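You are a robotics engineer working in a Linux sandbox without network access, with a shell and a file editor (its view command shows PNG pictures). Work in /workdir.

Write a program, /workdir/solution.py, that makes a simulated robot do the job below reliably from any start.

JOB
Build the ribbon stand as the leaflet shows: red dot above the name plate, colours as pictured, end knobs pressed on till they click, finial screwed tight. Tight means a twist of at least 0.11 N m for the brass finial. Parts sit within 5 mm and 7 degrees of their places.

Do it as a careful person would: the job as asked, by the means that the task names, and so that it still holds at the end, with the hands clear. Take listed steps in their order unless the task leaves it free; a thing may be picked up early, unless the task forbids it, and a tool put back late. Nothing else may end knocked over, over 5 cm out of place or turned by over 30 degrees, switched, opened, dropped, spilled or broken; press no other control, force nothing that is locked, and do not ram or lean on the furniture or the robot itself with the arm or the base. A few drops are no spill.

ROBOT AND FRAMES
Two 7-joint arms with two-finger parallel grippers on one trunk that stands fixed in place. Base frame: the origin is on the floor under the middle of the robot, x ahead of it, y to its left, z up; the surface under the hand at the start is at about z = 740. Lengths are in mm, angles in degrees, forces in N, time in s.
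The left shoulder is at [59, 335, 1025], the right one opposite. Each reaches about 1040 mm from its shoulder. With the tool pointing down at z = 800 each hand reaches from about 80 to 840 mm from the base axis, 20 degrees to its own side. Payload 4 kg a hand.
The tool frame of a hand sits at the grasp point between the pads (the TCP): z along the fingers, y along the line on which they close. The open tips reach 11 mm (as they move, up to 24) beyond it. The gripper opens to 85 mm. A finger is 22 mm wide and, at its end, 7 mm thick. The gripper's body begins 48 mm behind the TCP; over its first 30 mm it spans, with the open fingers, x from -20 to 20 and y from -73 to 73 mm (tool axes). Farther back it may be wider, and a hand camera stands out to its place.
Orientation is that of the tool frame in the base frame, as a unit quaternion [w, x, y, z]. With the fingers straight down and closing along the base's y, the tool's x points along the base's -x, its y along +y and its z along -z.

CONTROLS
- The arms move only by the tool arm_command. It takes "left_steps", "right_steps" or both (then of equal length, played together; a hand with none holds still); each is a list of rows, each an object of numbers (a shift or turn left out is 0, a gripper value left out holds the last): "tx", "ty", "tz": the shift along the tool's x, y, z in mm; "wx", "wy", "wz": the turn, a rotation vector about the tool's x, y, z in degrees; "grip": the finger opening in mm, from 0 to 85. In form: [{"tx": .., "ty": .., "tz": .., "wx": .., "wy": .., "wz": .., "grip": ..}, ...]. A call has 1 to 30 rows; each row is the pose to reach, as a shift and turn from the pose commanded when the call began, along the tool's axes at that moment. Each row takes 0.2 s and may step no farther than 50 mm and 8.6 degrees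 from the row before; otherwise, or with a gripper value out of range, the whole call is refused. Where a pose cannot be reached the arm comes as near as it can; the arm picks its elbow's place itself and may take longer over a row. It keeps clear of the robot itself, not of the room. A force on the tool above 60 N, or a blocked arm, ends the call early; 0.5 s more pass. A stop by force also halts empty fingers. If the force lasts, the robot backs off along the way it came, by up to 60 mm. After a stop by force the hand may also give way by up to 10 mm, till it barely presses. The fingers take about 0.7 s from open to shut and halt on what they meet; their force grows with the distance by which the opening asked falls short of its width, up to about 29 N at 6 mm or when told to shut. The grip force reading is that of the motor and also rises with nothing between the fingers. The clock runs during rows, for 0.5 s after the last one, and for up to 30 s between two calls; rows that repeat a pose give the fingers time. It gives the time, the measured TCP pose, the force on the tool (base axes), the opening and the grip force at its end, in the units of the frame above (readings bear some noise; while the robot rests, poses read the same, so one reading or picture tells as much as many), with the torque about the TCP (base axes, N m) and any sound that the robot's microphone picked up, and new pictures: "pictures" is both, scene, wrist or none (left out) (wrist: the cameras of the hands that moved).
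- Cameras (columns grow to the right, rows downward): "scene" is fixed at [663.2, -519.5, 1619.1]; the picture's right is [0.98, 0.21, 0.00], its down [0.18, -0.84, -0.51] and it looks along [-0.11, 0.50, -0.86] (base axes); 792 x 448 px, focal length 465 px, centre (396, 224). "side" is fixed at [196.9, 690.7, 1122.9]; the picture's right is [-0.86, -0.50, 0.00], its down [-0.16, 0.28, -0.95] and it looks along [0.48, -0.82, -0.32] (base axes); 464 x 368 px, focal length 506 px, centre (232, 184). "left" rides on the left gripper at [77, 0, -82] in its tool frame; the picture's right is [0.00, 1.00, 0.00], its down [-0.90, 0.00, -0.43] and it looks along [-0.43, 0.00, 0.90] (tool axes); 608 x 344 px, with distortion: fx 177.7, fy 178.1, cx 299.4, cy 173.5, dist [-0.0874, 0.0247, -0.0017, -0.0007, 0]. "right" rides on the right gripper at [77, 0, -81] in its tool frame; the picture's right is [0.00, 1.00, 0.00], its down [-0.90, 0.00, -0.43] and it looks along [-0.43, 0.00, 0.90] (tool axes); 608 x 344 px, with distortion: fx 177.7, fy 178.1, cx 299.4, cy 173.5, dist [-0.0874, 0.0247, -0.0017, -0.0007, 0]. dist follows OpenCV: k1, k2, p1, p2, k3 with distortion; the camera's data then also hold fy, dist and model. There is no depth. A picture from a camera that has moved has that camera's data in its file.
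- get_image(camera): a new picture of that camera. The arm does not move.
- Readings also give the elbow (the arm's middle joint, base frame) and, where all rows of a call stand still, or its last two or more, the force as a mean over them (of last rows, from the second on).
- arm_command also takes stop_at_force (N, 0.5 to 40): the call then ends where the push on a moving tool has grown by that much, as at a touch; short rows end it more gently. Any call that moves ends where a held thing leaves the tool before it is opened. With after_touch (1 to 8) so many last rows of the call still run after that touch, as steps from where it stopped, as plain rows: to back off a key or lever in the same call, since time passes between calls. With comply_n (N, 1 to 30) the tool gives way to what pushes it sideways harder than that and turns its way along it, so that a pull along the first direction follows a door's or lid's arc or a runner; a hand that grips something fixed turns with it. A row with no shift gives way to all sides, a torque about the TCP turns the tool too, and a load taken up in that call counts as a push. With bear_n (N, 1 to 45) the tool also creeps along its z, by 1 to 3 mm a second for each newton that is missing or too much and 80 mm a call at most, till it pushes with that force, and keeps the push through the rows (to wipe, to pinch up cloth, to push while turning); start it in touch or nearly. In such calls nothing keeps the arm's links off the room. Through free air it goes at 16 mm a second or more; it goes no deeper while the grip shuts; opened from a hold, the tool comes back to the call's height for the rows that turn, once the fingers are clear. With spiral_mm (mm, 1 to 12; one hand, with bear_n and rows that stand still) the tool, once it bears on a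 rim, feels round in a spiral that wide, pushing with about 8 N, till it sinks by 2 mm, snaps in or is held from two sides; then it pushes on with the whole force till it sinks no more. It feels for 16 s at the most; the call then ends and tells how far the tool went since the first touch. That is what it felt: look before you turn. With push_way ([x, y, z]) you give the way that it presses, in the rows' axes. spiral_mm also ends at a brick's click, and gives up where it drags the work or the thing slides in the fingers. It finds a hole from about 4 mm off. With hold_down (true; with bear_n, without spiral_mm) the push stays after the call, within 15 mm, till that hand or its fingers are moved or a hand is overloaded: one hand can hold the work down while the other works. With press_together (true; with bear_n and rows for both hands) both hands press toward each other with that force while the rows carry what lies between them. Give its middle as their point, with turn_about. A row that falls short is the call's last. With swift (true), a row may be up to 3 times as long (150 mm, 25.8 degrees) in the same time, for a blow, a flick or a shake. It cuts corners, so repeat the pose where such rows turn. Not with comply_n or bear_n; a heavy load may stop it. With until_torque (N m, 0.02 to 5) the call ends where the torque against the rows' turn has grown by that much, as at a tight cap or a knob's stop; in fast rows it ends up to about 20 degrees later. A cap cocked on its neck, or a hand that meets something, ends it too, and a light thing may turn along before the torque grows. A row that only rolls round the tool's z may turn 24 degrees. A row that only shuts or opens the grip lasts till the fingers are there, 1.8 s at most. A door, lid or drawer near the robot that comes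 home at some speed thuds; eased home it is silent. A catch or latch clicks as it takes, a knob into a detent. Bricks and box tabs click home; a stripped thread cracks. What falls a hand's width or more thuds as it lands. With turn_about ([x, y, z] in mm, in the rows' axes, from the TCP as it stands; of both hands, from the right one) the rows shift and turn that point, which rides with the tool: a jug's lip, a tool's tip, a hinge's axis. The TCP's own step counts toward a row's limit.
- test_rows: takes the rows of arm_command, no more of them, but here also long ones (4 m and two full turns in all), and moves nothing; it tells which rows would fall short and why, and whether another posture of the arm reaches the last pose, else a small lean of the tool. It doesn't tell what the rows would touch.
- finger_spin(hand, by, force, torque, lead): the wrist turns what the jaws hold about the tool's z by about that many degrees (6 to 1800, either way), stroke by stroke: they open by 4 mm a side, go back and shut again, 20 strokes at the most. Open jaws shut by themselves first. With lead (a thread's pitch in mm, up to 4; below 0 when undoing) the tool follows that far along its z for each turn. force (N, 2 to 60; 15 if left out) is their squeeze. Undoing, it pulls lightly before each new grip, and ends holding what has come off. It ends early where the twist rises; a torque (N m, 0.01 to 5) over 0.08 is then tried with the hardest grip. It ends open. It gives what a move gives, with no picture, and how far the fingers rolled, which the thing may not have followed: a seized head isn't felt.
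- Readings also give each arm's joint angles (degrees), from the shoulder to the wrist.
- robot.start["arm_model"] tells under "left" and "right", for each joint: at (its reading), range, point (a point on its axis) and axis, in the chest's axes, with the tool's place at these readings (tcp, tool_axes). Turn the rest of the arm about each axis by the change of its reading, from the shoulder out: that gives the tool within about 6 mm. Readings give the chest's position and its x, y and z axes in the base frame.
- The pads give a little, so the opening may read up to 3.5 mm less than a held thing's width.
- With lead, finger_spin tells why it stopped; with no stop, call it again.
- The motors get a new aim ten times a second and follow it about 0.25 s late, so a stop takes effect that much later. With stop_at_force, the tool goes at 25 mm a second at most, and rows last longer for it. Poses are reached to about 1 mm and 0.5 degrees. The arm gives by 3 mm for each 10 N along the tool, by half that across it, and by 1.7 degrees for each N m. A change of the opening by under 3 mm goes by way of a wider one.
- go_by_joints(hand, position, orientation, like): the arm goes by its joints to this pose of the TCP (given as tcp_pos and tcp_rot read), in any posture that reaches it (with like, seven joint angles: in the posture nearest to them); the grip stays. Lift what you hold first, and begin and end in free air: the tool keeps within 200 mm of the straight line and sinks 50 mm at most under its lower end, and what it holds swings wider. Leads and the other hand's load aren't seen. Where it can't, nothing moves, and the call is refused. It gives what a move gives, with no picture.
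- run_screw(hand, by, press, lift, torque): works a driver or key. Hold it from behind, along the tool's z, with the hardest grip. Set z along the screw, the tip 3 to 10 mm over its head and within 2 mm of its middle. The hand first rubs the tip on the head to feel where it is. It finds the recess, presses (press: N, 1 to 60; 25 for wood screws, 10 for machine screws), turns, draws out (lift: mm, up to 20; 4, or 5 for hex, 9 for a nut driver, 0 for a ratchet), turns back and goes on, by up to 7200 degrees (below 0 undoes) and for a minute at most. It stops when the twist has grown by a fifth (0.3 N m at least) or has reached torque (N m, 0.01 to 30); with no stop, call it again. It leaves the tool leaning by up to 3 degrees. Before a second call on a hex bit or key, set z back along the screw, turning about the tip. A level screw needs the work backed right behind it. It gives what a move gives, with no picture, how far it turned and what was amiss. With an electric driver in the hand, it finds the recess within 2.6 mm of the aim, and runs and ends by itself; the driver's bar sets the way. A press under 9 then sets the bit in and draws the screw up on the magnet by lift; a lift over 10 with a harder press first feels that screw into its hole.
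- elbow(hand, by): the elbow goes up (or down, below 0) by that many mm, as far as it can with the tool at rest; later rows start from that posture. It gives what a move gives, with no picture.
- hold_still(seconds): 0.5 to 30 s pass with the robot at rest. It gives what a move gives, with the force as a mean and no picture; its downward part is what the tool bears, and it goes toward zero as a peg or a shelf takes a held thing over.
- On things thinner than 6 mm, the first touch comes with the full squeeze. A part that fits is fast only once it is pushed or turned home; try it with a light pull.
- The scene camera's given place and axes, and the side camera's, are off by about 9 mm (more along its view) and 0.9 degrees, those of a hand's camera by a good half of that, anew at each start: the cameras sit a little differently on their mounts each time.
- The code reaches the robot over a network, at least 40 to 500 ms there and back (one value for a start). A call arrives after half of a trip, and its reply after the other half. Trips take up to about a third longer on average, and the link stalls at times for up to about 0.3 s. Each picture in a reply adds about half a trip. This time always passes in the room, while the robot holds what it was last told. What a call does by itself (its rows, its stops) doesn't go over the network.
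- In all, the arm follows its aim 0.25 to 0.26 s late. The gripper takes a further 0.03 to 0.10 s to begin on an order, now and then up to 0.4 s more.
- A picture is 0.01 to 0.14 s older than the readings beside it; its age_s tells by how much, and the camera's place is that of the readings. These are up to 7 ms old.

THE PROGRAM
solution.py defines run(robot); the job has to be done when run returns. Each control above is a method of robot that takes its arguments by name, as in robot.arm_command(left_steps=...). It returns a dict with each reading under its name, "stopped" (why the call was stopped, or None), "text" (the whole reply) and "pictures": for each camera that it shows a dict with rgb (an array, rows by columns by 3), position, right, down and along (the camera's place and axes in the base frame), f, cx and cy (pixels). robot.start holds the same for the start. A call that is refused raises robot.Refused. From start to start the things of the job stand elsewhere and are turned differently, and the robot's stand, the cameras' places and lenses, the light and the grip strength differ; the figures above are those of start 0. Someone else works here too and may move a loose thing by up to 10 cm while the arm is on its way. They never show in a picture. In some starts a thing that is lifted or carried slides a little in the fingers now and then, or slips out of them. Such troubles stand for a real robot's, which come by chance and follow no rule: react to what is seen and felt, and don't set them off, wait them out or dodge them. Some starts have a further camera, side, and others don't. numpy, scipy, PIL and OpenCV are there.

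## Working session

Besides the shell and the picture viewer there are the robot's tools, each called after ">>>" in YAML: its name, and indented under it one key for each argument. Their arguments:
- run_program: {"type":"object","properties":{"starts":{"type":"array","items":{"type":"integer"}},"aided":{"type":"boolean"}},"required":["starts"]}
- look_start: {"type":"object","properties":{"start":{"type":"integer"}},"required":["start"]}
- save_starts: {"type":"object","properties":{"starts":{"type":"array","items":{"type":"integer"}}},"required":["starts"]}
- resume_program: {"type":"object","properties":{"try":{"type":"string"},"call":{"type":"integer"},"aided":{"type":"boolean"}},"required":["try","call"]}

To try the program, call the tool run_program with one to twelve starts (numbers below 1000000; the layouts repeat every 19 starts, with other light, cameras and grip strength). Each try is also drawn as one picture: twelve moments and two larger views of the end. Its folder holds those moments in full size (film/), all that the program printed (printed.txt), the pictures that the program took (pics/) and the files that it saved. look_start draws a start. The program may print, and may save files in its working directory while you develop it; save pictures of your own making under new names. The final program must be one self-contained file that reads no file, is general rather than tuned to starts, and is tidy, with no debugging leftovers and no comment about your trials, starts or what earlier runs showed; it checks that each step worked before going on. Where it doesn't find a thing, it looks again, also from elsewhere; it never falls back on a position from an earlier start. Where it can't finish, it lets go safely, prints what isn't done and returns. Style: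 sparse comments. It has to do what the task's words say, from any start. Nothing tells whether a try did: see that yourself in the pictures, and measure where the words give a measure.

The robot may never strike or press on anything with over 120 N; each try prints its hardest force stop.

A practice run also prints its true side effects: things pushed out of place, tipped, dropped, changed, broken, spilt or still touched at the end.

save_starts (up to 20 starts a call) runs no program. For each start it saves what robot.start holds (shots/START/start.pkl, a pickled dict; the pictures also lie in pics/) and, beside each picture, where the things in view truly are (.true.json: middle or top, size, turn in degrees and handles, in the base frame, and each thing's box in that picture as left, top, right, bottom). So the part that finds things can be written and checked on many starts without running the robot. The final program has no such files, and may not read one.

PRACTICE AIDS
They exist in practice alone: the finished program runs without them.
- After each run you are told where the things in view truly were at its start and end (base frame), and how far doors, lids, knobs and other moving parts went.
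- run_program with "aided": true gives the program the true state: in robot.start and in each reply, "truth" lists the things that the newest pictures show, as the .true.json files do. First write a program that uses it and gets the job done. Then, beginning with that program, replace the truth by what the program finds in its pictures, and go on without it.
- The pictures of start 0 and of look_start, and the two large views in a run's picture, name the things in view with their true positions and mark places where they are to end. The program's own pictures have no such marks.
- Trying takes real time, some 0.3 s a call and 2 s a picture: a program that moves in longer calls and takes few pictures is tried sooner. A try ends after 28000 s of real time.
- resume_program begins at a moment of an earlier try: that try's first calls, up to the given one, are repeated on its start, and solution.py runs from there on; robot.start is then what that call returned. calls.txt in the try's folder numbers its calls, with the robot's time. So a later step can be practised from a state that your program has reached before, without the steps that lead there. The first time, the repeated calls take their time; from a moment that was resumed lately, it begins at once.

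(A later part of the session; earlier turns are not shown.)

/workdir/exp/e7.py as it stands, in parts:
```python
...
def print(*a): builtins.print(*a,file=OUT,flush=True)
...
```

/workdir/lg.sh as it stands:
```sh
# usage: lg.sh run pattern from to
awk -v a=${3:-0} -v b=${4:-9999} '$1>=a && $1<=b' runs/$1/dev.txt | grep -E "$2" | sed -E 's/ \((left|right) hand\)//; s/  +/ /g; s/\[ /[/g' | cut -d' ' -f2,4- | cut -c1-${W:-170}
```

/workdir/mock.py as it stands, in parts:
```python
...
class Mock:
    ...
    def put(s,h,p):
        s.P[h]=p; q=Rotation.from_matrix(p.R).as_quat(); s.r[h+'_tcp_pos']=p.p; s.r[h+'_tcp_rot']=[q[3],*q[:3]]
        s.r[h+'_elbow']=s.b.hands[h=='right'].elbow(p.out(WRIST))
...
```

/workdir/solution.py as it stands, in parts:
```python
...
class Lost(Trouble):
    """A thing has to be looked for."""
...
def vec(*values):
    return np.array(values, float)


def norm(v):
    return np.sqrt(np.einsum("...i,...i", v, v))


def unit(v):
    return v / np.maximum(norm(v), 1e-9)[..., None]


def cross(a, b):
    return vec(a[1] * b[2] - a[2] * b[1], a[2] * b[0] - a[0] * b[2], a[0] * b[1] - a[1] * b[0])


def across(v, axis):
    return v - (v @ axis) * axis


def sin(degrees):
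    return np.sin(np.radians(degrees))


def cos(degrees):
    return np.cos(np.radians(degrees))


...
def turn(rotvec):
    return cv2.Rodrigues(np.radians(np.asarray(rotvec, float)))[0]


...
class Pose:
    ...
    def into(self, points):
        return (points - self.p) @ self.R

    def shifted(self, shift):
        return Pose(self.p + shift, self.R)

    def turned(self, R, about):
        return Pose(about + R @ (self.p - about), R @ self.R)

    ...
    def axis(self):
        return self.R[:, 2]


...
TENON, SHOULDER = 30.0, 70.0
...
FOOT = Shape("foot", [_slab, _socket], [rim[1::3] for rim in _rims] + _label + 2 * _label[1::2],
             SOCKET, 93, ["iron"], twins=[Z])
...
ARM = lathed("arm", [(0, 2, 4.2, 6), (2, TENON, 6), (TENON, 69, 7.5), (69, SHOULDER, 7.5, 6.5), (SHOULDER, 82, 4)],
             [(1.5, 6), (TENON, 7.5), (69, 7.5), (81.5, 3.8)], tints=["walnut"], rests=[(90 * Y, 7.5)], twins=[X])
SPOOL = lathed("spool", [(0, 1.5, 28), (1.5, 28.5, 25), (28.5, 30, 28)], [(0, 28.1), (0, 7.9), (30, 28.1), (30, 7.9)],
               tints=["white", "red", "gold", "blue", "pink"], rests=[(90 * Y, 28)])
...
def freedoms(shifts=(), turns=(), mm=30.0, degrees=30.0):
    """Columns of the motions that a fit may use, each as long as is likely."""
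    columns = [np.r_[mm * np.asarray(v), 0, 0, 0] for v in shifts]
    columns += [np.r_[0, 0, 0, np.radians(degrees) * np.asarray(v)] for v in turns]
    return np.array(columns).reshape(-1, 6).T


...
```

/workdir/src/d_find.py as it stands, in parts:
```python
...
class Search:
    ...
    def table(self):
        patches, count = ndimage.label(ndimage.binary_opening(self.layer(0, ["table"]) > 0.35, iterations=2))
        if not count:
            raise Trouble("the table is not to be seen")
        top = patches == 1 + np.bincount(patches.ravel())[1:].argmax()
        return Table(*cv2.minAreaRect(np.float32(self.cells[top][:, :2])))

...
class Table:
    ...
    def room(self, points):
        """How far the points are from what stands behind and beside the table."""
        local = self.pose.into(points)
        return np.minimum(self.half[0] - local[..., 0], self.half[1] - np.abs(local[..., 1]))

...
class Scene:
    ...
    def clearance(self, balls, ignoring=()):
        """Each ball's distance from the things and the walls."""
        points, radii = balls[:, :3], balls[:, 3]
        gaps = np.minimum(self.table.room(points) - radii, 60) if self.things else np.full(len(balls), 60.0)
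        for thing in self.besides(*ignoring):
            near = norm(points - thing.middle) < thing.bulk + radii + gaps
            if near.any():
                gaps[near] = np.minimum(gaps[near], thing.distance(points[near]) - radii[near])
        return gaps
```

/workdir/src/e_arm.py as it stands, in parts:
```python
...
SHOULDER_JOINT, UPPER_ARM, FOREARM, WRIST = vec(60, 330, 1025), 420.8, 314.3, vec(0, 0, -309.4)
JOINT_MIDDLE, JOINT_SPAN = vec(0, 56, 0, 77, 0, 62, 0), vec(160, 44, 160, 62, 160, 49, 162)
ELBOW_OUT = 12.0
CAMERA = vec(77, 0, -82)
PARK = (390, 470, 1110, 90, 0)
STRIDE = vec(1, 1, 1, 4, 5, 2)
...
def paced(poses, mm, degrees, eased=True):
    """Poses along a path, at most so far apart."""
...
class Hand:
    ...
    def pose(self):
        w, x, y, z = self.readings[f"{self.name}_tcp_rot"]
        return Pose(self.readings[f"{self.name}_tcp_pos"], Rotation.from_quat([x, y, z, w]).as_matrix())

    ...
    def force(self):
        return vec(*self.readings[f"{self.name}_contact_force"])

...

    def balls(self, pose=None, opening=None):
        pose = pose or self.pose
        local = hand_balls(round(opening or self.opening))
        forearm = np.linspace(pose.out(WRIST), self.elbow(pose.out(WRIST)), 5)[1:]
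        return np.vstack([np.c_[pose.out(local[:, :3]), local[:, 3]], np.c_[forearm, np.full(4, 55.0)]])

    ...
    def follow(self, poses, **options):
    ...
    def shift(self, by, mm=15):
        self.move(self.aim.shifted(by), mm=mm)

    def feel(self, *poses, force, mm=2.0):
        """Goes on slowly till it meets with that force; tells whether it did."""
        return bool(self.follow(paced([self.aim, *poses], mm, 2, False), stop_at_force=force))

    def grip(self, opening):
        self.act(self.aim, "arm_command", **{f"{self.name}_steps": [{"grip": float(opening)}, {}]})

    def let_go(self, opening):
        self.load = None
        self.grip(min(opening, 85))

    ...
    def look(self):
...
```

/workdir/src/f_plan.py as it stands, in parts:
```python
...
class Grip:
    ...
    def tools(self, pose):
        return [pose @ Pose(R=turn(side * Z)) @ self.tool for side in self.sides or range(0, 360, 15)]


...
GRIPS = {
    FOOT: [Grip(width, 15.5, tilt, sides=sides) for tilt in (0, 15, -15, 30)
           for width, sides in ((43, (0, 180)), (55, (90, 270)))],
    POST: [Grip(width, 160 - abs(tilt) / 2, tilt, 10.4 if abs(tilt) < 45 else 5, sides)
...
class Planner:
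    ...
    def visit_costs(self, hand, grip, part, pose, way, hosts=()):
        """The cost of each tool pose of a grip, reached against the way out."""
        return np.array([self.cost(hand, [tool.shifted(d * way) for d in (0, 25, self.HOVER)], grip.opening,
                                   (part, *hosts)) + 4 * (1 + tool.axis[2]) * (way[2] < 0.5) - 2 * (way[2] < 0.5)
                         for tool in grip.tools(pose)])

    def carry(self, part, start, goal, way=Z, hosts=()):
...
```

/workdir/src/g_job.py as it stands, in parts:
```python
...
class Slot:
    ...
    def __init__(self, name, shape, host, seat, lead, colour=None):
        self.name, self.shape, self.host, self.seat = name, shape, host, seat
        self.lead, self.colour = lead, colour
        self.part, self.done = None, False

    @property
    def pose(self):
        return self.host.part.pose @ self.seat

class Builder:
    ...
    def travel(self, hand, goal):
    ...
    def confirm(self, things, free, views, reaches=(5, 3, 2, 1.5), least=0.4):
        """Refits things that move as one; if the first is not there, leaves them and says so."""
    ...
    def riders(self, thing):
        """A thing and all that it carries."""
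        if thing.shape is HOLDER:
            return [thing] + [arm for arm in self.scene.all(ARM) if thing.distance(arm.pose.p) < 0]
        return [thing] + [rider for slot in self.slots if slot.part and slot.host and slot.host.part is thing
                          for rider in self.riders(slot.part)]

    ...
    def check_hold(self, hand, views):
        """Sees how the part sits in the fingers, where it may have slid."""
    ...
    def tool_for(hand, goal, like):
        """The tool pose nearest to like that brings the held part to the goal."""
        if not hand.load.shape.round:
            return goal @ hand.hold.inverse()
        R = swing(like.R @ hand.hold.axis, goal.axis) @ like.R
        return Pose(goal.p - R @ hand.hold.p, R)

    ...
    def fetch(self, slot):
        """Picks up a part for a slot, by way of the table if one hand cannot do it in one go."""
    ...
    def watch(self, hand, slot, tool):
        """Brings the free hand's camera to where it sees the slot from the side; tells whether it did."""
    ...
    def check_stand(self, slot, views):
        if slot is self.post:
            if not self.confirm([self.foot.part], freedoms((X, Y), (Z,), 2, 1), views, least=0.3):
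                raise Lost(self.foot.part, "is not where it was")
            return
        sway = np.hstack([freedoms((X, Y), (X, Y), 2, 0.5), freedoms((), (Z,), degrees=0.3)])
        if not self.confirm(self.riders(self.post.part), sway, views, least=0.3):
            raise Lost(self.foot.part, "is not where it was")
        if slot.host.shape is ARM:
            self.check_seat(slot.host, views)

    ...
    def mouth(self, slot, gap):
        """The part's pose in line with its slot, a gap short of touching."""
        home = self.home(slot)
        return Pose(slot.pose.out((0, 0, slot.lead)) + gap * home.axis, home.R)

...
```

```bash
cd /workdir && python3 - <<'E'
import re
def sub(f,a,b):
    s=open(f).read(); assert s.count(a)==1,(f,a,s.count(a)); open(f,'w').write(s.replace(a,b))
sub('src/d_find.py','''        """Each ball's distance from the things and the walls."""
        points, radii = balls[:, :3], balls[:, 3]
        gaps = np.minimum(self.table.room(points) - radii, 60) if self.things else np.full(len(balls), 60.0)
''','''        """Each ball's distance from the things, the walls and the robot's shoulders."""
        points, radii = balls[:, :3], balls[:, 3]
        gaps = np.minimum(norm(np.maximum(np.abs(points) - SHOULDER_JOINT, (0, -np.inf, 0))) - 80 - radii, 60)
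        if self.things:
            gaps = np.minimum(gaps, self.table.room(points) - radii)
''')
sub('src/f_plan.py',"for tilt in (0, 15, -15, 30)\n","for tilt in (0, 20, -20, 40, -40)\n")
sub('src/f_plan.py','''        return np.array([self.cost(hand, [tool.shifted(d * way) for d in (0, 25, self.HOVER)], grip.opening,
                                   (part, *hosts)) + 4 * (1 + tool.axis[2]) * (way[2] < 0.5) - 2 * (way[2] < 0.5)
                         for tool in grip.tools(pose)])
''','''        costs = []
        for tool in grip.tools(pose):
            cost = self.cost(hand, [tool.shifted(d * way) for d in (0, 25, self.HOVER)], grip.opening, (part, *hosts))
            if way[2] < 0.5:
                cost += 2 + 4 * tool.axis[2]
            if part.shape is FOOT:
                cost += max(hand.lever(tool) - HEAVY_REACH, 0) / 6
            costs.append(cost)
        return np.array(costs)
''')
sub('src/e_arm.py','ELBOW_OUT = 12.0\n','ELBOW_OUT = 12.0\nHEAVY_REACH = 560.0\n')
sub('src/e_arm.py','''    def balls(self, pose=None''','''    def lever(self, pose):
        """How far out from the shoulder the weight of the hand and a heavy load hangs."""
        return norm((self.mirror @ pose.out(0.6 * WRIST) - SHOULDER_JOINT)[:2])

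    def balls(self, pose=None''')
sub('src/g_job.py','''        if slot is self.post:
            if not self.confirm([self.foot.part], freedoms((X, Y), (Z,), 2, 1), views, least=0.3):
                raise Lost(self.foot.part, "is not where it was")
            return
        sway = np.hstack([freedoms((X, Y), (X, Y), 2, 0.5), freedoms((), (Z,), degrees=0.3)])
        if not self.confirm(self.riders(self.post.part), sway, views, least=0.3):
''','''        for other in self.slots[1:]:
            if other.part:
                other.part.pose = other.pose @ other.sag
        if not self.confirm(self.riders(self.foot.part), freedoms((X, Y), (Z,), 2, 0.5), views, least=0.3):
''')
sub('src/g_job.py','''        self.part, self.done = None, False
''','''        self.part, self.done = None, False
        self.sag = Pose(2.5 * Z) if shape is SPOOL else Pose()
        if shape is ARM:
            self.sag = Pose().turned(turn(1.9 * seat.axis[0] * Y), TENON / 2 * Z)
''')
E
cat > exp/wig.py <<'E'


def _wig(self, slot):
    move = self.fetch(slot)
    hand, part, way = move.hand, move.part, self.home(slot).axis
    off_axis = across(move.put.out(CAMERA) - slot.pose.p, way)
    peek = -unit(off_axis) * 35 * (norm(off_axis) < 50)
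    self.travel(hand, self.tool_for(hand, self.mouth(slot, 25), move.put).shifted(peek))
    eyes = [hand, hand.other] if self.watch(hand, slot, move.put) else [hand]
    spy = hand.robot
    side = unit(cross(Z, way))
    def gap():
        T = spy.truth; P = [t for t in T if 'post' in t['name']]; A = sorted([t for t in T if 'spool arm' in t['name']], key=lambda t: norm(hand.pose.p - t['centre']))
        F = [t for t in T if 'foot' in t['name']]
        if not P or not A: return '?'
        p, a = P[0], A[0]; v = vec(*a['centre']) - p['centre']
        return '%.0f/%.1f(t%d,%s,F%+.0f%+.0f%+.0f)' % (np.hypot(*v[:2]) + v[2] * np.radians(p['tilt']) * .93 - 31, home.into(part.pose.p)[2] + 0.0323 * slot.seat.p[2], p['tilt'], F[0]['tilt'] if F else '?', hand.force @ way, hand.force @ side, hand.force[2])
    rng = np.random.default_rng(int(abs(hand.pose.p[0]) * 100))
    trials = [(v, o) for o in [[(0, 2), (0, -2), (2, 0)][rng.integers(3)]] for v in 'ABC'] + [('ABC'[rng.integers(3)], (0, 0))]
    for k, (variant, (ds, dz)) in enumerate(trials):
        views = [self.look(eye) for eye in eyes]
        self.check_stand(slot, views)
        self.check_hold(hand, views)
        home = slot.pose.turned(turn(-1.0 * side), slot.pose.out(TENON * Z)).shifted((0.6 + dz) * Z + ds * side)
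        tool = self.tool_for(hand, home, move.put)
        hand.move(tool.shifted(48 * home.axis), tool.shifted(34 * home.axis), mm=8)
        out = []
        if variant == 'C':
            for _ in range(2):
                hand.follow(paced([hand.aim, hand.aim.shifted(-min(44, home.into(part.pose.p)[2] + 12) * home.axis)], 1.5, 2, False), stop_at_force=5, comply_n=1)
                out.append(gap())
        else:
            hand.feel(tool.shifted(-10 * home.axis), force=3, mm=1.5)
            out.append(gap())
            for _ in range(2):
                r = {'A': 1.5, 'B': 2.5}[variant]
                at = tool.shifted(home.into(part.pose.p)[2] * home.axis)
                poses = [at.shifted(r * (cos(a) * side + sin(a) * Z)) for a in np.arange(27) * 45] + [at] * 3
                hand.follow(poses, bear_n=3, push_way=(-home.axis @ hand.aim.R).tolist())
                out.append(gap())
        print(slot.name[12], variant, (ds, dz), *out)
        if k < len(trials) - 1:
            hand.shift(((self.mouth(slot, 25).p - part.pose.p) @ way) * home.axis, 4)
            hand.move(self.tool_for(hand, self.mouth(slot, 25), move.put).shifted(peek))
    hand.let_go(move.grip.opening)
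    slot.part, part.pose = part, slot.pose
    hand.shift(Planner.HOVER * way, 10)


_insert, _init = Builder.insert, Builder.__init__
Builder.insert = lambda s, slot: _wig(s, slot) if slot.shape is ARM else _insert(s, slot)
Builder.screw_finial = lambda s: None
def _i(s, r):
    _init(s, r); s.slots = s.slots[:7]
Builder.__init__ = _i
E
cat src/*.py exp/wig.py devwrap.py > solution.py; python3 -c "import solution"; python3 mock.py 0 0 4 17 12 | cut -c1-250
```

```text
0 OK cpu 13 sim 778 calls 247 pics 83 Rfo3 v(597,-40,-90) Lpo0 Rfi0 Rar0 Lar0 Rar0 Lar0 Lsp0 Rsp0 Lsp0 Rsp0 Lkn0 Rkn0 Lkn0 Rkn0
4 OK cpu 14 sim 781 calls 246 pics 83 Lfo3 v(579,35,-90) Lpo0 Lfi0 Rar0 Lar0 Rar0 Lar0 Lsp0 Rsp0 Lsp0 Rsp0 Lkn0 Rkn0 Lkn0 Rkn0
17 OK cpu 14 sim 787 calls 248 pics 83 Lfo2 v(595,44,90) Lpo0 Lfi0 Lar0 Rar0 Lar0 Rar0 Rsp0 Lsp0 Rsp0 Lsp0 Rkn0 Lkn0 Rkn0 Lkn0
12 OK cpu 16 sim 781 calls 245 pics 80 Lpo0 Rfi0 Rar0 Lar0 Rar0 Lar0 Lsp1 Rsp0 Lsp0 Rsp0 Lkn0 Rkn0 Lkn0 Rkn0
```

>>> run_program:
  starts: [0,4,6,7,14,17]
  aided: true

```text
start 0: the program ran to its end; ended at 881 s after 343 calls; force stops 0; side effects: none; picture: runs/012_start0/film.png
truly, at the start (base frame, mm): iron foot middle [617.0, -41.0, 761.0], turned -46.0 degrees; wooden post middle [702.0, 268.0, 848.0], turned -84.0 degrees; spool arm middle [555.0, 180.0, 789.0], turned -84.0 degrees; small red ribbon spool middle [630.0, -207.0, 755.0], turned -127.0 degrees; spool arm middle [563.0, 110.0, 789.0], turned -84.0 degrees; small gold ribbon spool middle [762.0, -311.0, 755.0], turned 128.0 degrees; spool arm middle [625.0, 188.0, 789.0], turned -84.0 degrees; small blue ribbon spool middle [413.0, -325.0, 755.0], turned -138.0 degrees; spool arm middle [633.0, 118.0, 789.0], turned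 -84.0 degrees; small pink ribbon spool middle [650.0, -323.0, 755.0], turned -168.0 degrees; brass finial middle [570.0, -298.0, 758.0], turned -49.0 degrees; end knob middle [438.0, 162.0, 750.0], turned 93.0 degrees; end knob middle [466.0, -107.0, 750.0], turned -163.0 degrees; end knob middle [462.0, 73.0, 750.0], turned -70.0 degrees; end knob middle [403.0, -120.0, 750.0], turned -132.0 degrees; arm holder middle [594.0, 149.0, 755.0], turned -84.0 degrees
truly, at the end (base frame, mm): iron foot middle [597.0, -3.0, 761.0], turned -91.0 degrees; wooden post middle [660.0, 141.0, 783.0], turned 79.0 degrees; spool arm middle [687.0, 83.0, 773.0], turned -4.0 degrees; small red ribbon spool middle [630.0, -207.0, 755.0], turned -127.0 degrees; spool arm middle [638.0, 173.0, 777.0], turned -101.0 degrees; small gold ribbon spool middle [762.0, -311.0, 755.0], turned 128.0 degrees; spool arm middle [596.0, -81.0, 759.0], turned 117.0 degrees; small blue ribbon spool middle [413.0, -325.0, 755.0], turned -138.0 degrees; spool arm middle [632.0, 117.0, 789.0], turned -73.0 degrees; small pink ribbon spool middle [650.0, -323.0, 755.0], turned -168.0 degrees; brass finial middle [776.0, 117.0, 756.0], turned -100.0 degrees; end knob middle [438.0, 162.0, 750.0], turned 93.0 degrees; end knob middle [466.0, -107.0, 750.0], turned -163.0 degrees; end knob middle [462.0, 73.0, 750.0], turned -70.0 degrees; end knob middle [403.0, -120.0, 750.0], turned -132.0 degrees
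At the post: the post slipped out of the fingers.
p A (0, -2) 27/29.2(t1,0,F+1-0+1) 16/15.7(t2,0,F+3+0+1) 14/14.2(t2,0,F+3+1+2)
p B (0, -2) 13/19.0(t0,0,F+1+0+0) 0/0.5(t2,0,F+3-0+4) 0/0.5(t2,0,F+3-0+7)
p C (0, -2) 0/1.4(t2,0,F+2-1+1) 0/1.0(t2,0,F+1-1-0)
p C (0, 0) 16/17.4(t2,0,F+1-1-0) 15/16.6(t2,0,F+1-0+0)
b A (0, 2) 25/26.2(t1,0,F+0-1-2) 13/12.8(t2,0,F+3+0-2) 7/7.5(t2,0,F+3+0-0)
At the arm for the blue spool: the foot is not where it was.
At the arm for the blue spool: the arm did not stay where it was put.
b A (2, 0) 302/-5.2(t103,0,F-1-0+1) 340/-48.3(t103,0,F+1-0-1) 379/-90.9(t103,0,F+0-0+0)
b B (2, 0) 302/-6.1(t103,0,F+1+0+0) 341/-48.8(t103,0,F+1-0+0) 382/-91.3(t103,0,F-0+1+0)
b C (2, 0) 306/-6.9(t103,0,F-0+1+0) 305/-6.9(t103,0,F-0+0-1)
b B (0, 0) 302/-5.4(t103,0,F-1-0+0) 340/-49.3(t103,0,F+0-0+0) 379/-91.1(t103,0,F+0-1-0)
At the arm for the gold spool: the arm could not be reached.
At the arm for the gold spool: the arm could not be reached.
At the arm for the gold spool: the arm could not be reached.
At the arm for the gold spool: the arm could not be reached.
At the arm for the gold spool: the arm could not be reached.
Not done: arm for the gold spool, arm for the red spool.
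calls 343 clock 880 cpu 42

start 4: the program ran to its end; ended at 318 s after 133 calls; force stops 0; side effects: ribbon arm is still touched; picture: runs/012_start4/film.png
truly, at the start (base frame, mm): iron foot middle [580.0, 35.0, 761.0], turned -133.0 degrees; wooden post middle [437.0, 343.0, 848.0], turned -14.0 degrees; spool arm middle [475.0, 245.0, 789.0], turned -95.0 degrees; small red ribbon spool middle [489.0, -400.0, 755.0], turned -107.0 degrees; spool arm middle [469.0, 175.0, 789.0], turned -95.0 degrees; small gold ribbon spool middle [766.0, -283.0, 755.0], turned 85.0 degrees; spool arm middle [545.0, 239.0, 789.0], turned -95.0 degrees; small blue ribbon spool middle [539.0, -257.0, 755.0], turned -155.0 degrees; spool arm middle [539.0, 170.0, 789.0], turned -95.0 degrees; small pink ribbon spool middle [458.0, -148.0, 755.0], turned 29.0 degrees; brass finial middle [581.0, -122.0, 758.0], turned 126.0 degrees; end knob middle [626.0, 251.0, 750.0], turned -84.0 degrees; end knob middle [376.0, 79.0, 750.0], turned -94.0 degrees; end knob middle [415.0, 2.0, 750.0], turned 154.0 degrees; end knob middle [681.0, -228.0, 750.0], turned 35.0 degrees; arm holder middle [507.0, 207.0, 755.0], turned -95.0 degrees
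truly, at the end (base frame, mm): iron foot middle [579.0, 3.0, 761.0], turned -90.0 degrees; wooden post middle [467.0, -96.0, 760.0], turned -82.0 degrees; spool arm middle [475.0, 245.0, 789.0], turned -95.0 degrees; small red ribbon spool middle [489.0, -400.0, 755.0], turned -107.0 degrees; spool arm middle [582.0, -143.0, 849.0], turned 15.0 degrees; small gold ribbon spool middle [766.0, -283.0, 755.0], turned 85.0 degrees; spool arm middle [545.0, 239.0, 789.0], turned -94.0 degrees; small blue ribbon spool middle [539.0, -257.0, 755.0], turned -155.0 degrees; spool arm middle [539.0, 169.0, 789.0], turned -94.0 degrees; small pink ribbon spool middle [448.0, -154.0, 755.0], turned 29.0 degrees; brass finial middle [537.0, -195.0, 760.0], turned 35.0 degrees; end knob middle [626.0, 251.0, 750.0], turned -84.0 degrees; end knob middle [376.0, 79.0, 750.0], turned -94.0 degrees; end knob middle [326.0, 6.0, 750.0], turned 94.0 degrees; end knob middle [681.0, -228.0, 750.0], turned 35.0 degrees; ribbon stand leaflet middle [842.0, 90.0, 873.0], turned -85.0 degrees
p A (0, 2) 30/29.1(t2,0,F+0-0-1) 12/12.1(t2,0,F+1+1-4) 0/-1.0(t2,0,F+2+2-4)
At the arm for the pink spool: the foot is not where it was.
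At the arm for the pink spool: something is in the way of the arm.
At the arm for the pink spool: something is in the way of the arm.
At the arm for the pink spool: something is in the way of the arm.
At the arm for the pink spool: something is in the way of the arm.
While leaving: something is in the way of the arm.
Not done: arm for the pink spool, arm for the blue spool, arm for the gold spool, arm for the red spool.
calls 133 clock 318 cpu 18

start 6: the program ran to its end; ended at 672 s after 254 calls; force stops 0; side effects: none; picture: runs/012_start6/film.png
truly, at the start (base frame, mm): iron foot middle [467.0, 35.0, 761.0], turned 1.0 degrees; wooden post middle [539.0, 374.0, 848.0], turned 86.0 degrees; spool arm middle [381.0, 321.0, 789.0], turned -85.0 degrees; small red ribbon spool middle [448.0, -204.0, 755.0], turned 101.0 degrees; spool arm middle [387.0, 252.0, 789.0], turned -85.0 degrees; small gold ribbon spool middle [619.0, -21.0, 755.0], turned -74.0 degrees; spool arm middle [450.0, 328.0, 789.0], turned -85.0 degrees; small blue ribbon spool middle [652.0, -166.0, 755.0], turned -142.0 degrees; spool arm middle [457.0, 258.0, 789.0], turned -85.0 degrees; small pink ribbon spool middle [586.0, -342.0, 755.0], turned -142.0 degrees; brass finial middle [478.0, -120.0, 758.0], turned -97.0 degrees; end knob middle [392.0, 410.0, 750.0], turned -165.0 degrees; end knob middle [623.0, 209.0, 750.0], turned -100.0 degrees; end knob middle [459.0, 126.0, 750.0], turned -87.0 degrees; end knob middle [528.0, -116.0, 750.0], turned -179.0 degrees; arm holder middle [419.0, 290.0, 755.0], turned -85.0 degrees
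truly, at the end (base frame, mm): iron foot middle [507.0, 22.0, 761.0], turned 91.0 degrees; wooden post middle [507.0, 22.0, 860.0], turned 91.0 degrees; spool arm middle [513.0, 127.0, 752.0], turned -124.0 degrees; small red ribbon spool middle [448.0, -204.0, 755.0], turned 101.0 degrees; spool arm middle [508.0, -12.0, 897.0], turned -179.0 degrees; small gold ribbon spool middle [619.0, -21.0, 755.0], turned -74.0 degrees; spool arm middle [507.0, 53.0, 855.0], turned -9.0 degrees; small blue ribbon spool middle [652.0, -166.0, 755.0], turned -142.0 degrees; spool arm middle [508.0, -9.0, 819.0], turned -8.0 degrees; small pink ribbon spool middle [586.0, -342.0, 755.0], turned -142.0 degrees; brass finial middle [507.0, 22.0, 981.0], turned 160.0 degrees; end knob middle [392.0, 410.0, 750.0], turned -165.0 degrees; end knob middle [623.0, 209.0, 750.0], turned -100.0 degrees; end knob middle [459.0, 126.0, 750.0], turned -87.0 degrees; end knob middle [528.0, -116.0, 750.0], turned -179.0 degrees; arm holder middle [419.0, 290.0, 755.0], turned -85.0 degrees
p A (2, 0) 30/29.9(t2,0,F+2+0-0) 30/29.3(t2,0,F+4-0+2) 5/9.2(t1,0,F-0-0-1)
p B (2, 0) 0/0.2(t2,0,F+1-0+0) -1/-0.6(t2,0,F+3+0+2) 0/-0.8(t2,0,F+4+0+2)
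p C (2, 0) 29/29.6(t2,0,F+1+0-0) 29/29.3(t2,0,F+2+1-1)
p A (0, 0) 0/0.5(t2,0,F+1+1+1) -1/-0.1(t2,0,F+3-1+3) -1/-0.0(t2,0,F+2+0+2)
b A (2, 0) 5/6.6(t2,0,F+1-0-0) 2/4.2(t2,0,F+2+0-2) 0/2.2(t2,0,F+2-0+0)
b B (2, 0) 0/1.2(t2,0,F+1-0+0) 0/0.6(t2,0,F+3+0-2) 0/0.7(t2,0,F+3+0+0)
b C (2, 0) 0/2.5(t2,0,F+1-0+1) 0/1.5(t2,0,F+1-0+1)
b A (0, 0) 4/6.2(t2,0,F+1+1-0) 3/4.8(t2,0,F+3+1+1) 2/3.8(t2,0,F+4+0+2)
g A (0, 2) 15/14.7(t2,0,F+0-0-2) 1/-0.2(t2,0,F+2+1-6) 1/-1.2(t2,0,F+4-0-5)
g B (0, 2) 1/1.9(t1,0,F-0+0-2) -0/-1.1(t2,0,F+3+1-1) -0/-1.0(t2,0,F+3+1-1)
g C (0, 2) 1/-1.0(t2,0,F+1+1-0) -0/-1.0(t2,0,F+2+0+0)
g C (0, 0) -0/0.2(t2,0,F+1-0-0) -0/0.1(t2,0,F+1+0+0)
r A (2, 0) 30/30.9(t1,0,F+1-1+1) 13/16.4(t2,0,F-0-2-1) -0/1.4(t2,0,F+2-2+1)
r B (2, 0) 29/31.3(t1,0,F+0+1+0) 6/9.6(t2,0,F-0+0-0) -1/0.3(t3,0,F+3-2+1)
r C (2, 0) 27/28.2(t2,0,F+0-1-0) 27/28.0(t2,0,F+1-1+0)
r C (0, 0) 0/0.6(t1,0,F+1-1-0) 0/0.4(t1,0,F+2+0-1)
The ribbon stand is built.
calls 254 clock 672 cpu 25

start 7: the program ran to its end; ended at 720 s after 251 calls; force stops 0; side effects: none; picture: runs/012_start7/film.png
truly, at the start (base frame, mm): iron foot middle [581.0, 153.0, 761.0], turned -84.0 degrees; wooden post middle [404.0, 46.0, 848.0], turned 121.0 degrees; spool arm middle [392.0, 313.0, 789.0], turned -81.0 degrees; small red ribbon spool middle [516.0, -383.0, 755.0], turned -61.0 degrees; spool arm middle [404.0, 244.0, 789.0], turned -81.0 degrees; small gold ribbon spool middle [619.0, -367.0, 755.0], turned 45.0 degrees; spool arm middle [461.0, 325.0, 789.0], turned -81.0 degrees; small blue ribbon spool middle [469.0, -252.0, 755.0], turned -14.0 degrees; spool arm middle [473.0, 256.0, 789.0], turned -81.0 degrees; small pink ribbon spool middle [516.0, -31.0, 755.0], turned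 -79.0 degrees; brass finial middle [602.0, -239.0, 758.0], turned 148.0 degrees; end knob middle [497.0, 399.0, 750.0], turned 67.0 degrees; end knob middle [337.0, 100.0, 750.0], turned -116.0 degrees; end knob middle [295.0, 45.0, 750.0], turned -23.0 degrees; end knob middle [287.0, -93.0, 750.0], turned -128.0 degrees; arm holder middle [432.0, 284.0, 755.0], turned -81.0 degrees
truly, at the end (base frame, mm): iron foot middle [581.0, 104.0, 761.0], turned -90.0 degrees; wooden post middle [581.0, 104.0, 860.0], turned -90.0 degrees; spool arm middle [581.0, 135.0, 897.0], turned -16.0 degrees; small red ribbon spool middle [516.0, -383.0, 755.0], turned -61.0 degrees; spool arm middle [581.0, 72.0, 933.0], turned -180.0 degrees; small gold ribbon spool middle [619.0, -367.0, 755.0], turned 45.0 degrees; spool arm middle [581.0, 135.0, 819.0], turned -9.0 degrees; small blue ribbon spool middle [469.0, -252.0, 755.0], turned -14.0 degrees; spool arm middle [581.0, 72.0, 855.0], turned -101.0 degrees; small pink ribbon spool middle [516.0, -31.0, 755.0], turned -79.0 degrees; brass finial middle [581.0, 104.0, 981.0], turned 149.0 degrees; end knob middle [497.0, 399.0, 750.0], turned 67.0 degrees; end knob middle [337.0, 100.0, 750.0], turned -116.0 degrees; end knob middle [295.0, 45.0, 750.0], turned -23.0 degrees; end knob middle [287.0, -93.0, 750.0], turned -128.0 degrees; arm holder middle [432.0, 284.0, 755.0], turned -81.0 degrees
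p A (0, -2) 29/29.8(t2,0,F+1-0+2) 26/27.6(t2,0,F+3-0+2) 13/14.1(t2,0,F+4-0+1)
p B (0, -2) 28/29.2(t2,0,F+0-0+1) 12/12.3(t2,0,F+3-1+2) 10/11.2(t2,0,F+3-1+5)
p C (0, -2) -1/1.2(t2,0,F+1+0+1) 0/0.5(t2,0,F+2-2-0)
p A (0, 0) -1/0.6(t2,0,F+1-0-0) 0/0.5(t2,0,F+3-0+2) 0/0.3(t2,0,F+3-0+2)
b A (0, -2) 28/29.1(t1,0,F+1-1+2) 16/15.7(t2,0,F+2+1+3) 14/14.6(t2,0,F+3-1+4)
b B (0, -2) 29/28.7(t2,0,F+1-0+0) 16/16.2(t2,0,F+2-0+0) 14/14.3(t2,0,F+3+0+1)
b C (0, -2) 13/13.6(t2,0,F+1+1+0) 13/13.1(t2,0,F+1+0+1)
b C (0, 0) 0/0.9(t2,0,F+1+0-1) -1/0.6(t2,0,F+1+0-0)
g A (0, 2) 30/30.0(t2,0,F+1-0+0) 10/10.5(t2,0,F+1+0-2) 1/0.0(t2,0,F+1-0-6)
g B (0, 2) 22/23.6(t2,0,F-1-0-1) 11/11.5(t2,0,F+4+1-2) 8/8.8(t2,0,F+3+1-3)
g C (0, 2) -0/4.1(t2,0,F+1-0-1) -0/4.0(t2,0,F+1+0-0)
g B (0, 0) -0/1.4(t2,0,F+1+0+1) -0/1.0(t2,0,F+3+0-1) -0/1.1(t2,0,F+2-2+1)
r A (0, -2) 26/28.8(t0,0,F+0-0+0) 1/4.1(t0,0,F+1-1+3) 0/1.9(t0,0,F+3+0+2)
r B (0, -2) 4/5.6(t0,0,F+0+0+1) 0/2.1(t1,0,F+4+0+3) 0/2.3(t0,0,F+3+1+2)
r C (0, -2) 26/28.0(t0,0,F-0+1-0) 0/0.3(t1,0,F+1-1+2)
r C (0, 0) 1/-0.8(t2,0,F-1+0-0) 1/-0.8(t2,0,F+1+0-0)
The ribbon stand is built.
calls 251 clock 720 cpu 23

start 14: the program ran to its end; ended at 676 s after 246 calls; force stops 0; side effects: none; picture: runs/012_start14/film.png
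truly, at the start (base frame, mm): iron foot middle [447.0, 47.0, 761.0], turned 105.0 degrees; wooden post middle [590.0, 286.0, 848.0], turned -84.0 degrees; spool arm middle [325.0, 254.0, 789.0], turned -72.0 degrees; small red ribbon spool middle [302.0, -320.0, 755.0], turned -1.0 degrees; spool arm middle [346.0, 188.0, 789.0], turned -72.0 degrees; small gold ribbon spool middle [540.0, -438.0, 755.0], turned -174.0 degrees; spool arm middle [391.0, 276.0, 789.0], turned -72.0 degrees; small blue ribbon spool middle [428.0, -130.0, 755.0], turned -125.0 degrees; spool arm middle [413.0, 209.0, 789.0], turned -72.0 degrees; small pink ribbon spool middle [460.0, -236.0, 755.0], turned -174.0 degrees; brass finial middle [366.0, -335.0, 758.0], turned 171.0 degrees; end knob middle [256.0, 172.0, 750.0], turned 36.0 degrees; end knob middle [332.0, 125.0, 750.0], turned -20.0 degrees; end knob middle [274.0, 58.0, 750.0], turned -132.0 degrees; end knob middle [341.0, -165.0, 750.0], turned 104.0 degrees; arm holder middle [369.0, 232.0, 755.0], turned -72.0 degrees
truly, at the end (base frame, mm): iron foot middle [447.0, 47.0, 761.0], turned 105.0 degrees; wooden post middle [447.0, 47.0, 860.0], turned 105.0 degrees; spool arm middle [439.0, 77.0, 933.0], turned -166.0 degrees; small red ribbon spool middle [302.0, -320.0, 755.0], turned -1.0 degrees; spool arm middle [455.0, 17.0, 897.0], turned -164.0 degrees; small gold ribbon spool middle [540.0, -438.0, 755.0], turned -174.0 degrees; spool arm middle [439.0, 77.0, 855.0], turned -162.0 degrees; small blue ribbon spool middle [428.0, -130.0, 755.0], turned -125.0 degrees; spool arm middle [455.0, 17.0, 819.0], turned -164.0 degrees; small pink ribbon spool middle [460.0, -236.0, 755.0], turned -174.0 degrees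; brass finial middle [447.0, 47.0, 981.0], turned -68.0 degrees; end knob middle [256.0, 172.0, 750.0], turned 36.0 degrees; end knob middle [332.0, 125.0, 750.0], turned -20.0 degrees; end knob middle [274.0, 58.0, 750.0], turned -132.0 degrees; end knob middle [341.0, -165.0, 750.0], turned 104.0 degrees; arm holder middle [367.0, 234.0, 755.0], turned -73.0 degrees
p A (2, 0) 1/1.3(t2,0,F+1-0+1) -0/-0.3(t2,0,F+3+0+2) -0/-0.2(t2,0,F+4-1+4)
p B (2, 0) 7/7.4(t2,0,F-0-1-2) -0/-0.8(t2,0,F+3+1-1) -0/-0.4(t2,0,F+1-0+0)
p C (2, 0) 1/0.3(t2,0,F+2-1+1) -0/-0.1(t2,0,F+2-0+1)
p A (0, 0) -0/0.6(t2,0,F+2-0+0) -1/-0.1(t2,0,F+2-1+3) 0/0.2(t2,0,F+2-0+3)
b A (2, 0) 23/28.2(t1,0,F-1-0-0) -0/2.5(t2,0,F+2-1+3) -1/1.3(t2,0,F+2-1+5)
b B (2, 0) 30/31.3(t2,0,F+1-0-1) 0/6.6(t0,0,F-1-0+0) 0/1.0(t2,0,F+3+0-0)
b C (2, 0) 30/31.1(t2,0,F+1+0+1) 30/31.1(t2,0,F+2+0+0)
b C (0, 0) 0/0.0(t2,0,F+1-0-0) 0/-0.0(t2,0,F+1+0-0)
g A (0, -2) 27/29.7(t0,0,F+1+1+0) 12/15.2(t0,0,F+2-0+3) 5/7.2(t0,0,F+2-0+5)
g B (0, -2) 27/29.8(t1,0,F+1+0-1) 6/9.4(t0,0,F+1+1+3) -0/2.6(t1,0,F+3+1+5)
g C (0, -2) 28/28.7(t2,0,F+0+1+1) 28/28.0(t2,0,F+1+0+1)
g A (0, 0) -0/0.9(t2,0,F+1+0-0) -0/0.5(t2,0,F+2+1+2) -0/0.6(t2,0,F+3+1+4)
r A (0, -2) 2/4.7(t0,0,F-0-0-0) -0/2.1(t0,0,F+3-2+5) 0/2.1(t0,0,F+3-1+5)
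r B (0, -2) 28/30.6(t0,0,F+0+0+0) 10/11.6(t0,0,F+2-1+2) 0/1.8(t0,0,F+3-0+5)
r C (0, -2) 27/28.5(t0,0,F+0-0+0) 0/1.7(t0,0,F+0-1+0)
r B (0, 0) 1/1.6(t1,0,F+1-1+0) 1/0.6(t1,0,F+4-0+2) 1/0.7(t1,0,F+3-1+3)
The ribbon stand is built.
calls 246 clock 676 cpu 24

start 17: the program ran to its end; ended at 1141 s after 389 calls; force stops 1, the hardest at 66 N; side effects: none; picture: runs/012_start17/film.png
truly, at the start (base frame, mm): iron foot middle [595.0, 44.0, 761.0], turned 110.0 degrees; wooden post middle [478.0, 346.0, 848.0], turned -55.0 degrees; spool arm middle [413.0, 250.0, 789.0], turned -91.0 degrees; small red ribbon spool middle [372.0, -238.0, 755.0], turned -3.0 degrees; spool arm middle [412.0, 180.0, 789.0], turned -91.0 degrees; small gold ribbon spool middle [506.0, -374.0, 755.0], turned -104.0 degrees; spool arm middle [483.0, 249.0, 789.0], turned -91.0 degrees; small blue ribbon spool middle [699.0, -398.0, 755.0], turned 41.0 degrees; spool arm middle [482.0, 179.0, 789.0], turned -91.0 degrees; small pink ribbon spool middle [647.0, -277.0, 755.0], turned -168.0 degrees; brass finial middle [491.0, -137.0, 758.0], turned -138.0 degrees; end knob middle [603.0, 185.0, 750.0], turned -96.0 degrees; end knob middle [412.0, 70.0, 750.0], turned -164.0 degrees; end knob middle [415.0, -172.0, 750.0], turned -64.0 degrees; end knob middle [668.0, -114.0, 750.0], turned 162.0 degrees; arm holder middle [447.0, 214.0, 755.0], turned -91.0 degrees
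truly, at the end (base frame, mm): iron foot middle [596.0, 76.0, 761.0], turned 89.0 degrees; wooden post middle [607.0, 201.0, 761.0], turned -56.0 degrees; spool arm middle [686.0, 216.0, 761.0], turned -141.0 degrees; small red ribbon spool middle [372.0, -238.0, 755.0], turned -3.0 degrees; spool arm middle [599.0, 155.0, 764.0], turned 144.0 degrees; small gold ribbon spool middle [506.0, -374.0, 755.0], turned -104.0 degrees; spool arm middle [606.0, -62.0, 748.0], turned 25.0 degrees; small blue ribbon spool middle [699.0, -398.0, 755.0], turned 41.0 degrees; spool arm middle [583.0, 94.0, 789.0], turned 0.0 degrees; small pink ribbon spool middle [647.0, -277.0, 755.0], turned -168.0 degrees; brass finial middle [708.0, 267.0, 755.0], turned 132.0 degrees; end knob middle [620.0, 166.0, 750.0], turned -89.0 degrees; end knob middle [412.0, 70.0, 750.0], turned -164.0 degrees; end knob middle [415.0, -172.0, 750.0], turned -64.0 degrees; end knob middle [668.0, -114.0, 750.0], turned 162.0 degrees; arm holder middle [444.0, 214.0, 755.0], turned -94.0 degrees
p A (0, 2) 24/26.6(t1,0,F-0+0-3) 9/10.1(t2,0,F+2+1-5) -1/-0.4(t2,0,F+3+1-4)
At the arm for the pink spool: the foot is not where it was.
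At the arm for the pink spool: the left hand did not get through (stopped in row 19 (left hand): the force on the tool passed its limit at 66 N (the readings are from after the stop); the commanded pose is now the measured one).
At the arm for the pink spool: the arm did not stay where it was put.
At the arm for the pink spool: the arm is not to be found.
p A (0, 2) 340/-5.4(t93,0,F-0+0-1) 380/-48.4(t93,0,F+0-0+0) 424/-91.9(t93,0,F-1-0+1)
p B (0, 2) 339/-3.4(t93,0,F+0+0+0) 379/-45.8(t93,0,F-1-0-1) 423/-89.7(t93,0,F+0+1+1)
p C (0, 2) 341/-4.8(t93,0,F+0+1+0) 341/-6.4(t93,0,F+1+0+0)
p B (0, 0) 336/-4.3(t93,0,F+1+0+0) 377/-47.6(t93,0,F-0-1+1) 420/-89.8(t93,0,F-0+0-1)
b A (0, -2) 321/-4.6(t93,0,F-0-0+0) 281/-42.2(t93,0,F-0-0-1) 243/-79.8(t93,0,F+0-1-0)
b B (0, -2) 318/-5.5(t93,0,F+0-0+1) 279/-43.6(t93,0,F-0+0-0) 240/-81.8(t93,0,F-0-0-0)
b C (0, -2) 319/-6.1(t93,0,F+0-0-0) 318/-7.1(t93,0,F-1-0-0)
b B (0, 0) 323/-5.7(t93,0,F+0-0-1) 282/-44.9(t93,0,F-0+0-0) 245/-82.4(t93,0,F-0-0-0)
g A (0, 2) 219/-6.2(t93,0,F-0-0-0) 263/-49.1(t93,0,F-0+0-0) 306/-93.1(t93,0,F-1-1-0)
g B (0, 2) 219/-6.1(t93,0,F-0-0-1) 263/-49.8(t93,0,F+0+1+1) 304/-93.1(t93,0,F-0-1+0)
g C (0, 2) 222/-7.2(t93,0,F+0+0+0) 224/-8.2(t93,0,F+0+0+1)
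g C (0, 0) 217/-7.0(t93,0,F-0+0-1) 219/-8.8(t93,0,F+0-0-0)
At the arm for the red spool: the arm is not where it was.
r A (0, 2) 207/-8.4(t93,0,F+0+0-0) 159/-55.5(t93,0,F-0+1-0) 112/-102.2(t93,0,F+0-0+0)
At the arm for the red spool: the foot is not where it was.
At the arm for the red spool: no hand can bring the arm for the red spool.
At the arm for the red spool: no hand can bring the arm for the red spool.
At the arm for the red spool: no hand can bring the arm for the red spool.
Not done: arm for the red spool.
calls 389 clock 1141 cpu 62
```

```bash
cd /workdir && for s in 4 17; do n=$(grep -m1 TROUBLE runs/012_start$s/dev.txt | awk '{print $1}'); W=150 sh lg.sh 012_start$s 'wig|confirm|TROUBLE' $((n-6)) $n | grep -v pic; done; cat > t.py <<'E'
import pickle,numpy as np,sys
for s,n in ((4,None),(17,None)):
    d=f'runs/012_start{s}'; n=[int(l.split()[0]) for l in open(d+'/dev.txt') if 'TROUBLE' in l][0]
    calls,looks=pickle.load(open(d+'/log.pkl','rb'))
    for c in calls[n-5:n-1]: print([(t['name'][-4:],t['centre'],t['tilt']) for t in c[2]['truth'] if 'post' in t['name'] or 'foot' in t['name']])
E
python3 t.py; W=170 sh lg.sh 012_start0 'TROUBLE|PICK|confirm (post|foot)|load|hold' 29 100 | head -50
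```

```text
96 r feel<_wig<<lambda> [577.9 -42.6 946.9] n30 off [-0. -33.2 1.2] 0.3 el 56 F [-0.1 -0.2 -0.8] w 14.7 row 10: FSTOP 
97 r _wig<<lambda><do [577.8 -25.6 945.5] n30 off [0.1 17. -0.8] 0.5 el 55 F [0.8 -1.2 -3.6] w 14.7 
98 r _wig<<lambda><do [577.7 -12.5 945.6] n30 off [-0.1 13.1 -0.4] 0.2 el 56 F [1.7 -2.4 -4.5] w 14.7 
99 r move<shift<_wig [574.9 -68.5 947.8] n18 off [-2.3 5.9 1.1] 1.2 el 58 F [0.3 7.9 -1.1] w 14.7 
100 r move<_wig<<lambda> [578.9 -80. 977.3] n3 off [1.5 -5.4 -0.4] 0.9 el 57 F [-0.1 -0.6 -1.9] w 14.7 
102 confirm foot False agree 0.24/338 moved 0.0 0.0 ERR [-0. 30.9 0. ] yaw -90.0/-90.4 tilt 0/0.0
102 TROUBLE the foot is not where it was
97 l feel<_wig<<lambda> [596.9 115.4 945.7] n29 off [0. 30.8 -0.4] 0.5 el 48 F [-0.4 -0.3 -3.1] w 14.9 row 11: FSTOP 
98 l _wig<<lambda><do [597.5 98.8 946.5] n30 off [0.2 -16.6 -0.1] 0.3 el 46 F [-1.1 1.7 -4.6] w 14.9 
99 l _wig<<lambda><do [596.7 88.3 946.6] n30 off [-0.4 -10.5 0.3] 0.4 el 48 F [-0.9 2.7 -4.4] w 14.9 
100 l move<shift<_wig [596.8 143.6 948.3] n18 off [-0.7 -6. 0.6] 1.2 el 48 F [-0.6 -7.2 -1.7] w 14.9 
101 l move<_wig<<lambda> [599.1 154.5 978.1] n3 off [1.4 4.7 0. ] 1.0 el 49 F [-0.4 -0.2 -2.1] w 14.9 
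103 confirm foot False agree 0.25/333 moved 0.0 0.0 ERR [0.5 -33.3 -0. ] yaw 89.0/89.2 tilt 0/0.0
103 TROUBLE the foot is not where it was
[('foot', [579.0, 35.0, 761.0], 0), ('post', [578.0, 39.0, 861.0], 2)]
[('foot', [579.0, 30.0, 775.0], 11), ('post', [577.0, 5.0, 875.0], 14)]
[('foot', [579.0, 3.0, 761.0], 0), ('post', [579.0, -17.0, 896.0], 5)]
[('foot', [579.0, 3.0, 761.0], 0), ('post', [579.0, -17.0, 896.0], 5)]
[('foot', [597.0, 43.0, 761.0], 0), ('post', [596.0, 39.0, 861.0], 2)]
[('foot', [597.0, 48.0, 775.0], 11), ('post', [596.0, 72.0, 874.0], 14)]
[('foot', [596.0, 76.0, 761.0], 0), ('post', [599.0, 93.0, 897.0], 5)]
[('foot', [596.0, 76.0, 761.0], 0), ('post', [599.0, 93.0, 897.0], 5)]
29 PICK foot right grip 3 [616.9 -40.7 740. ]
33 confirm foot True agree 0.71/192 moved 0.6 0.0 ERR [0.5 0.3 0. ] yaw -46.0/-46.2 tilt 0/0.0
37 load ERR [0.6 0.4 0.6] yaw -46.0/-46.3 tilt 0/0.4
38 load ERR [0.5 -0.1 0.4] yaw -90.0/-89.7 tilt 0/0.1
39 hold foot agree 0.87/83 moved 1.8 0.8 ERR [-0.4 -0.1 -1.3] yaw -90.0/-89.7 tilt 0/0.8
40 load ERR [-0.1 0.4 -2. ] yaw -90.0/-90.3 tilt 1/0.2
45 confirm foot True agree 0.72/192 moved 2.5 0.3 ERR [1.3 -0. 0. ] yaw -90.0/-90.3 tilt 0/0.0
45 PICK post left grip 0 [702.2 267.3 740. ]
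50 confirm post True agree 0.93/215 moved 0.1 0.0 ERR [0.3 -0.8 0. ] yaw -84.0/-83.8 tilt 0/0.0
54 load ERR [0. -0.9 0.6] yaw -84.0/-83.8 tilt 0/0.1
55 load ERR [55.9 -220.7 171.7] yaw -165.0/-64.4 tilt 90/5.1
55 TROUBLE the post slipped out of the fingers
64 confirm holder True agree 0.77/792 moved 0.3 0.2 
64 confirm post False agree 0.03/1100 moved 0.0 0.0 ERR [55.9 -220.7 171.7] yaw -165.0/-64.4 tilt 90/5.1
64 confirm foot True agree 0.78/1054 moved 0.9 0.2 ERR [0.5 -0.4 0. ] yaw -90.0/-90.1 tilt 0/0.0
71 PICK post left grip 13 [649.5 247.1 753.7]
74 confirm post True agree 0.95/128 moved 0.9 0.2 ERR [-0.4 -0.7 -0.1] yaw -165.0/-165.3 tilt 90/90.3
78 load ERR [0.3 -0.1 -0.3] yaw -165.0/-165.3 tilt 90/90.2
79 load ERR [-0.2 -0.2 0.6] yaw 0.0/0.0 tilt 0/0.2
80 hold post agree 0.85/52 moved 0.1 0.1 ERR [-0.2 -0.3 0.6] yaw 0.0/0.0 tilt 0/0.2
81 load ERR [-0. 0.2 0.4] yaw 0.0/0.0 tilt 1/0.3
86 confirm post True agree 0.88/84 moved 2.7 2.2 ERR [0.4 -1.3 0. ] yaw 0.0/2.2 tilt 0/0.0
86 PICK post right grip 0 [412.4 -7.3 740. ]
90 confirm post True agree 0.89/214 moved 1.9 1.9 ERR [-0.7 0.3 0. ] yaw 0.0/0.3 tilt 0/0.0
94 load ERR [-1. 0.2 -0.4] yaw 0.0/0.3 tilt 0/0.1
95 load ERR [0.4 0.2 0.3] yaw -90.0/-90.0 tilt 0/0.2
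99 confirm foot True agree 0.64/457 moved 0.3 0.1 ERR [0.5 -0.1 0. ] yaw -90.0/-90.3 tilt 0/0.0
99 hold post agree 0.96/212 moved 0.5 0.1 ERR [0.4 0.1 -0.1] yaw -90.0/-90.0 tilt 0/0.3
100 load ERR [-0.6 -0.1 -0.3] yaw -90.0/-90.0 tilt 0/0.3
```

```bash
cd /workdir
cat > t.py <<'E'
import pickle,numpy as np,sys
for s in (6,7,14):
    d=f'runs/012_start{s}'; calls,looks=pickle.load(open(d+'/log.pkl','rb')); last=None; print(d)
    for i,c in enumerate(calls):
        T=c[2]['truth']; P=[t for t in T if 'post' in t['name']]
        if not P or i<95: continue
        p=np.array(P[0]['centre']); g={}
        for t in T:
            if 'spool arm' in t['name']:
                v=t['centre']-p; h=[abs(t['centre'][2]-z)<7 for z in(933,897,855,819)]
                if any(h) and np.hypot(*v[:2])<70 and P[0]['tilt']==0: g['pbgr'[np.argmax(h)]]=round(np.hypot(*v[:2])-31)
        if g and g!=last and c[0]=='get_image': print(i+1,g,end='; '); last=g
    print()
E
python3 t.py; grep -E "=====|TROUBLE" runs/012_start6/dev.txt
```

```text
runs/012_start6
128 {'p': 1}; 172 {'b': 2}; 188 {'b': 3}; 213 {'b': 3, 'g': 0}; 231 {'b': 3, 'g': 1}; 239 {'b': 3, 'g': 0}; 
runs/012_start7
128 {'p': 0}; 169 {'b': 0, 'p': 0}; 194 {'b': 1, 'p': 0}; 201 {'b': 0, 'p': 0}; 212 {'b': 0, 'p': 1, 'g': 0}; 228 {'b': 1, 'p': 0, 'g': 0}; 236 {'b': 0, 'p': 1, 'g': 1}; 243 {'b': 1, 'p': 0, 'g': 0}; 
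runs/012_start14
119 {'p': 0}; 151 {'p': 1}; 161 {'p': 0, 'b': 0}; 205 {'p': 0, 'b': 0, 'g': 0}; 
  29   60.9 ===== foot
  45  104.9 ===== post
  63  141.4 ===== finial
  82  184.0 ===== arm for the pink spool
 124  305.9 ===== arm for the blue spool
 167  437.1 ===== arm for the gold spool
 209  553.6 ===== arm for the red spool
```

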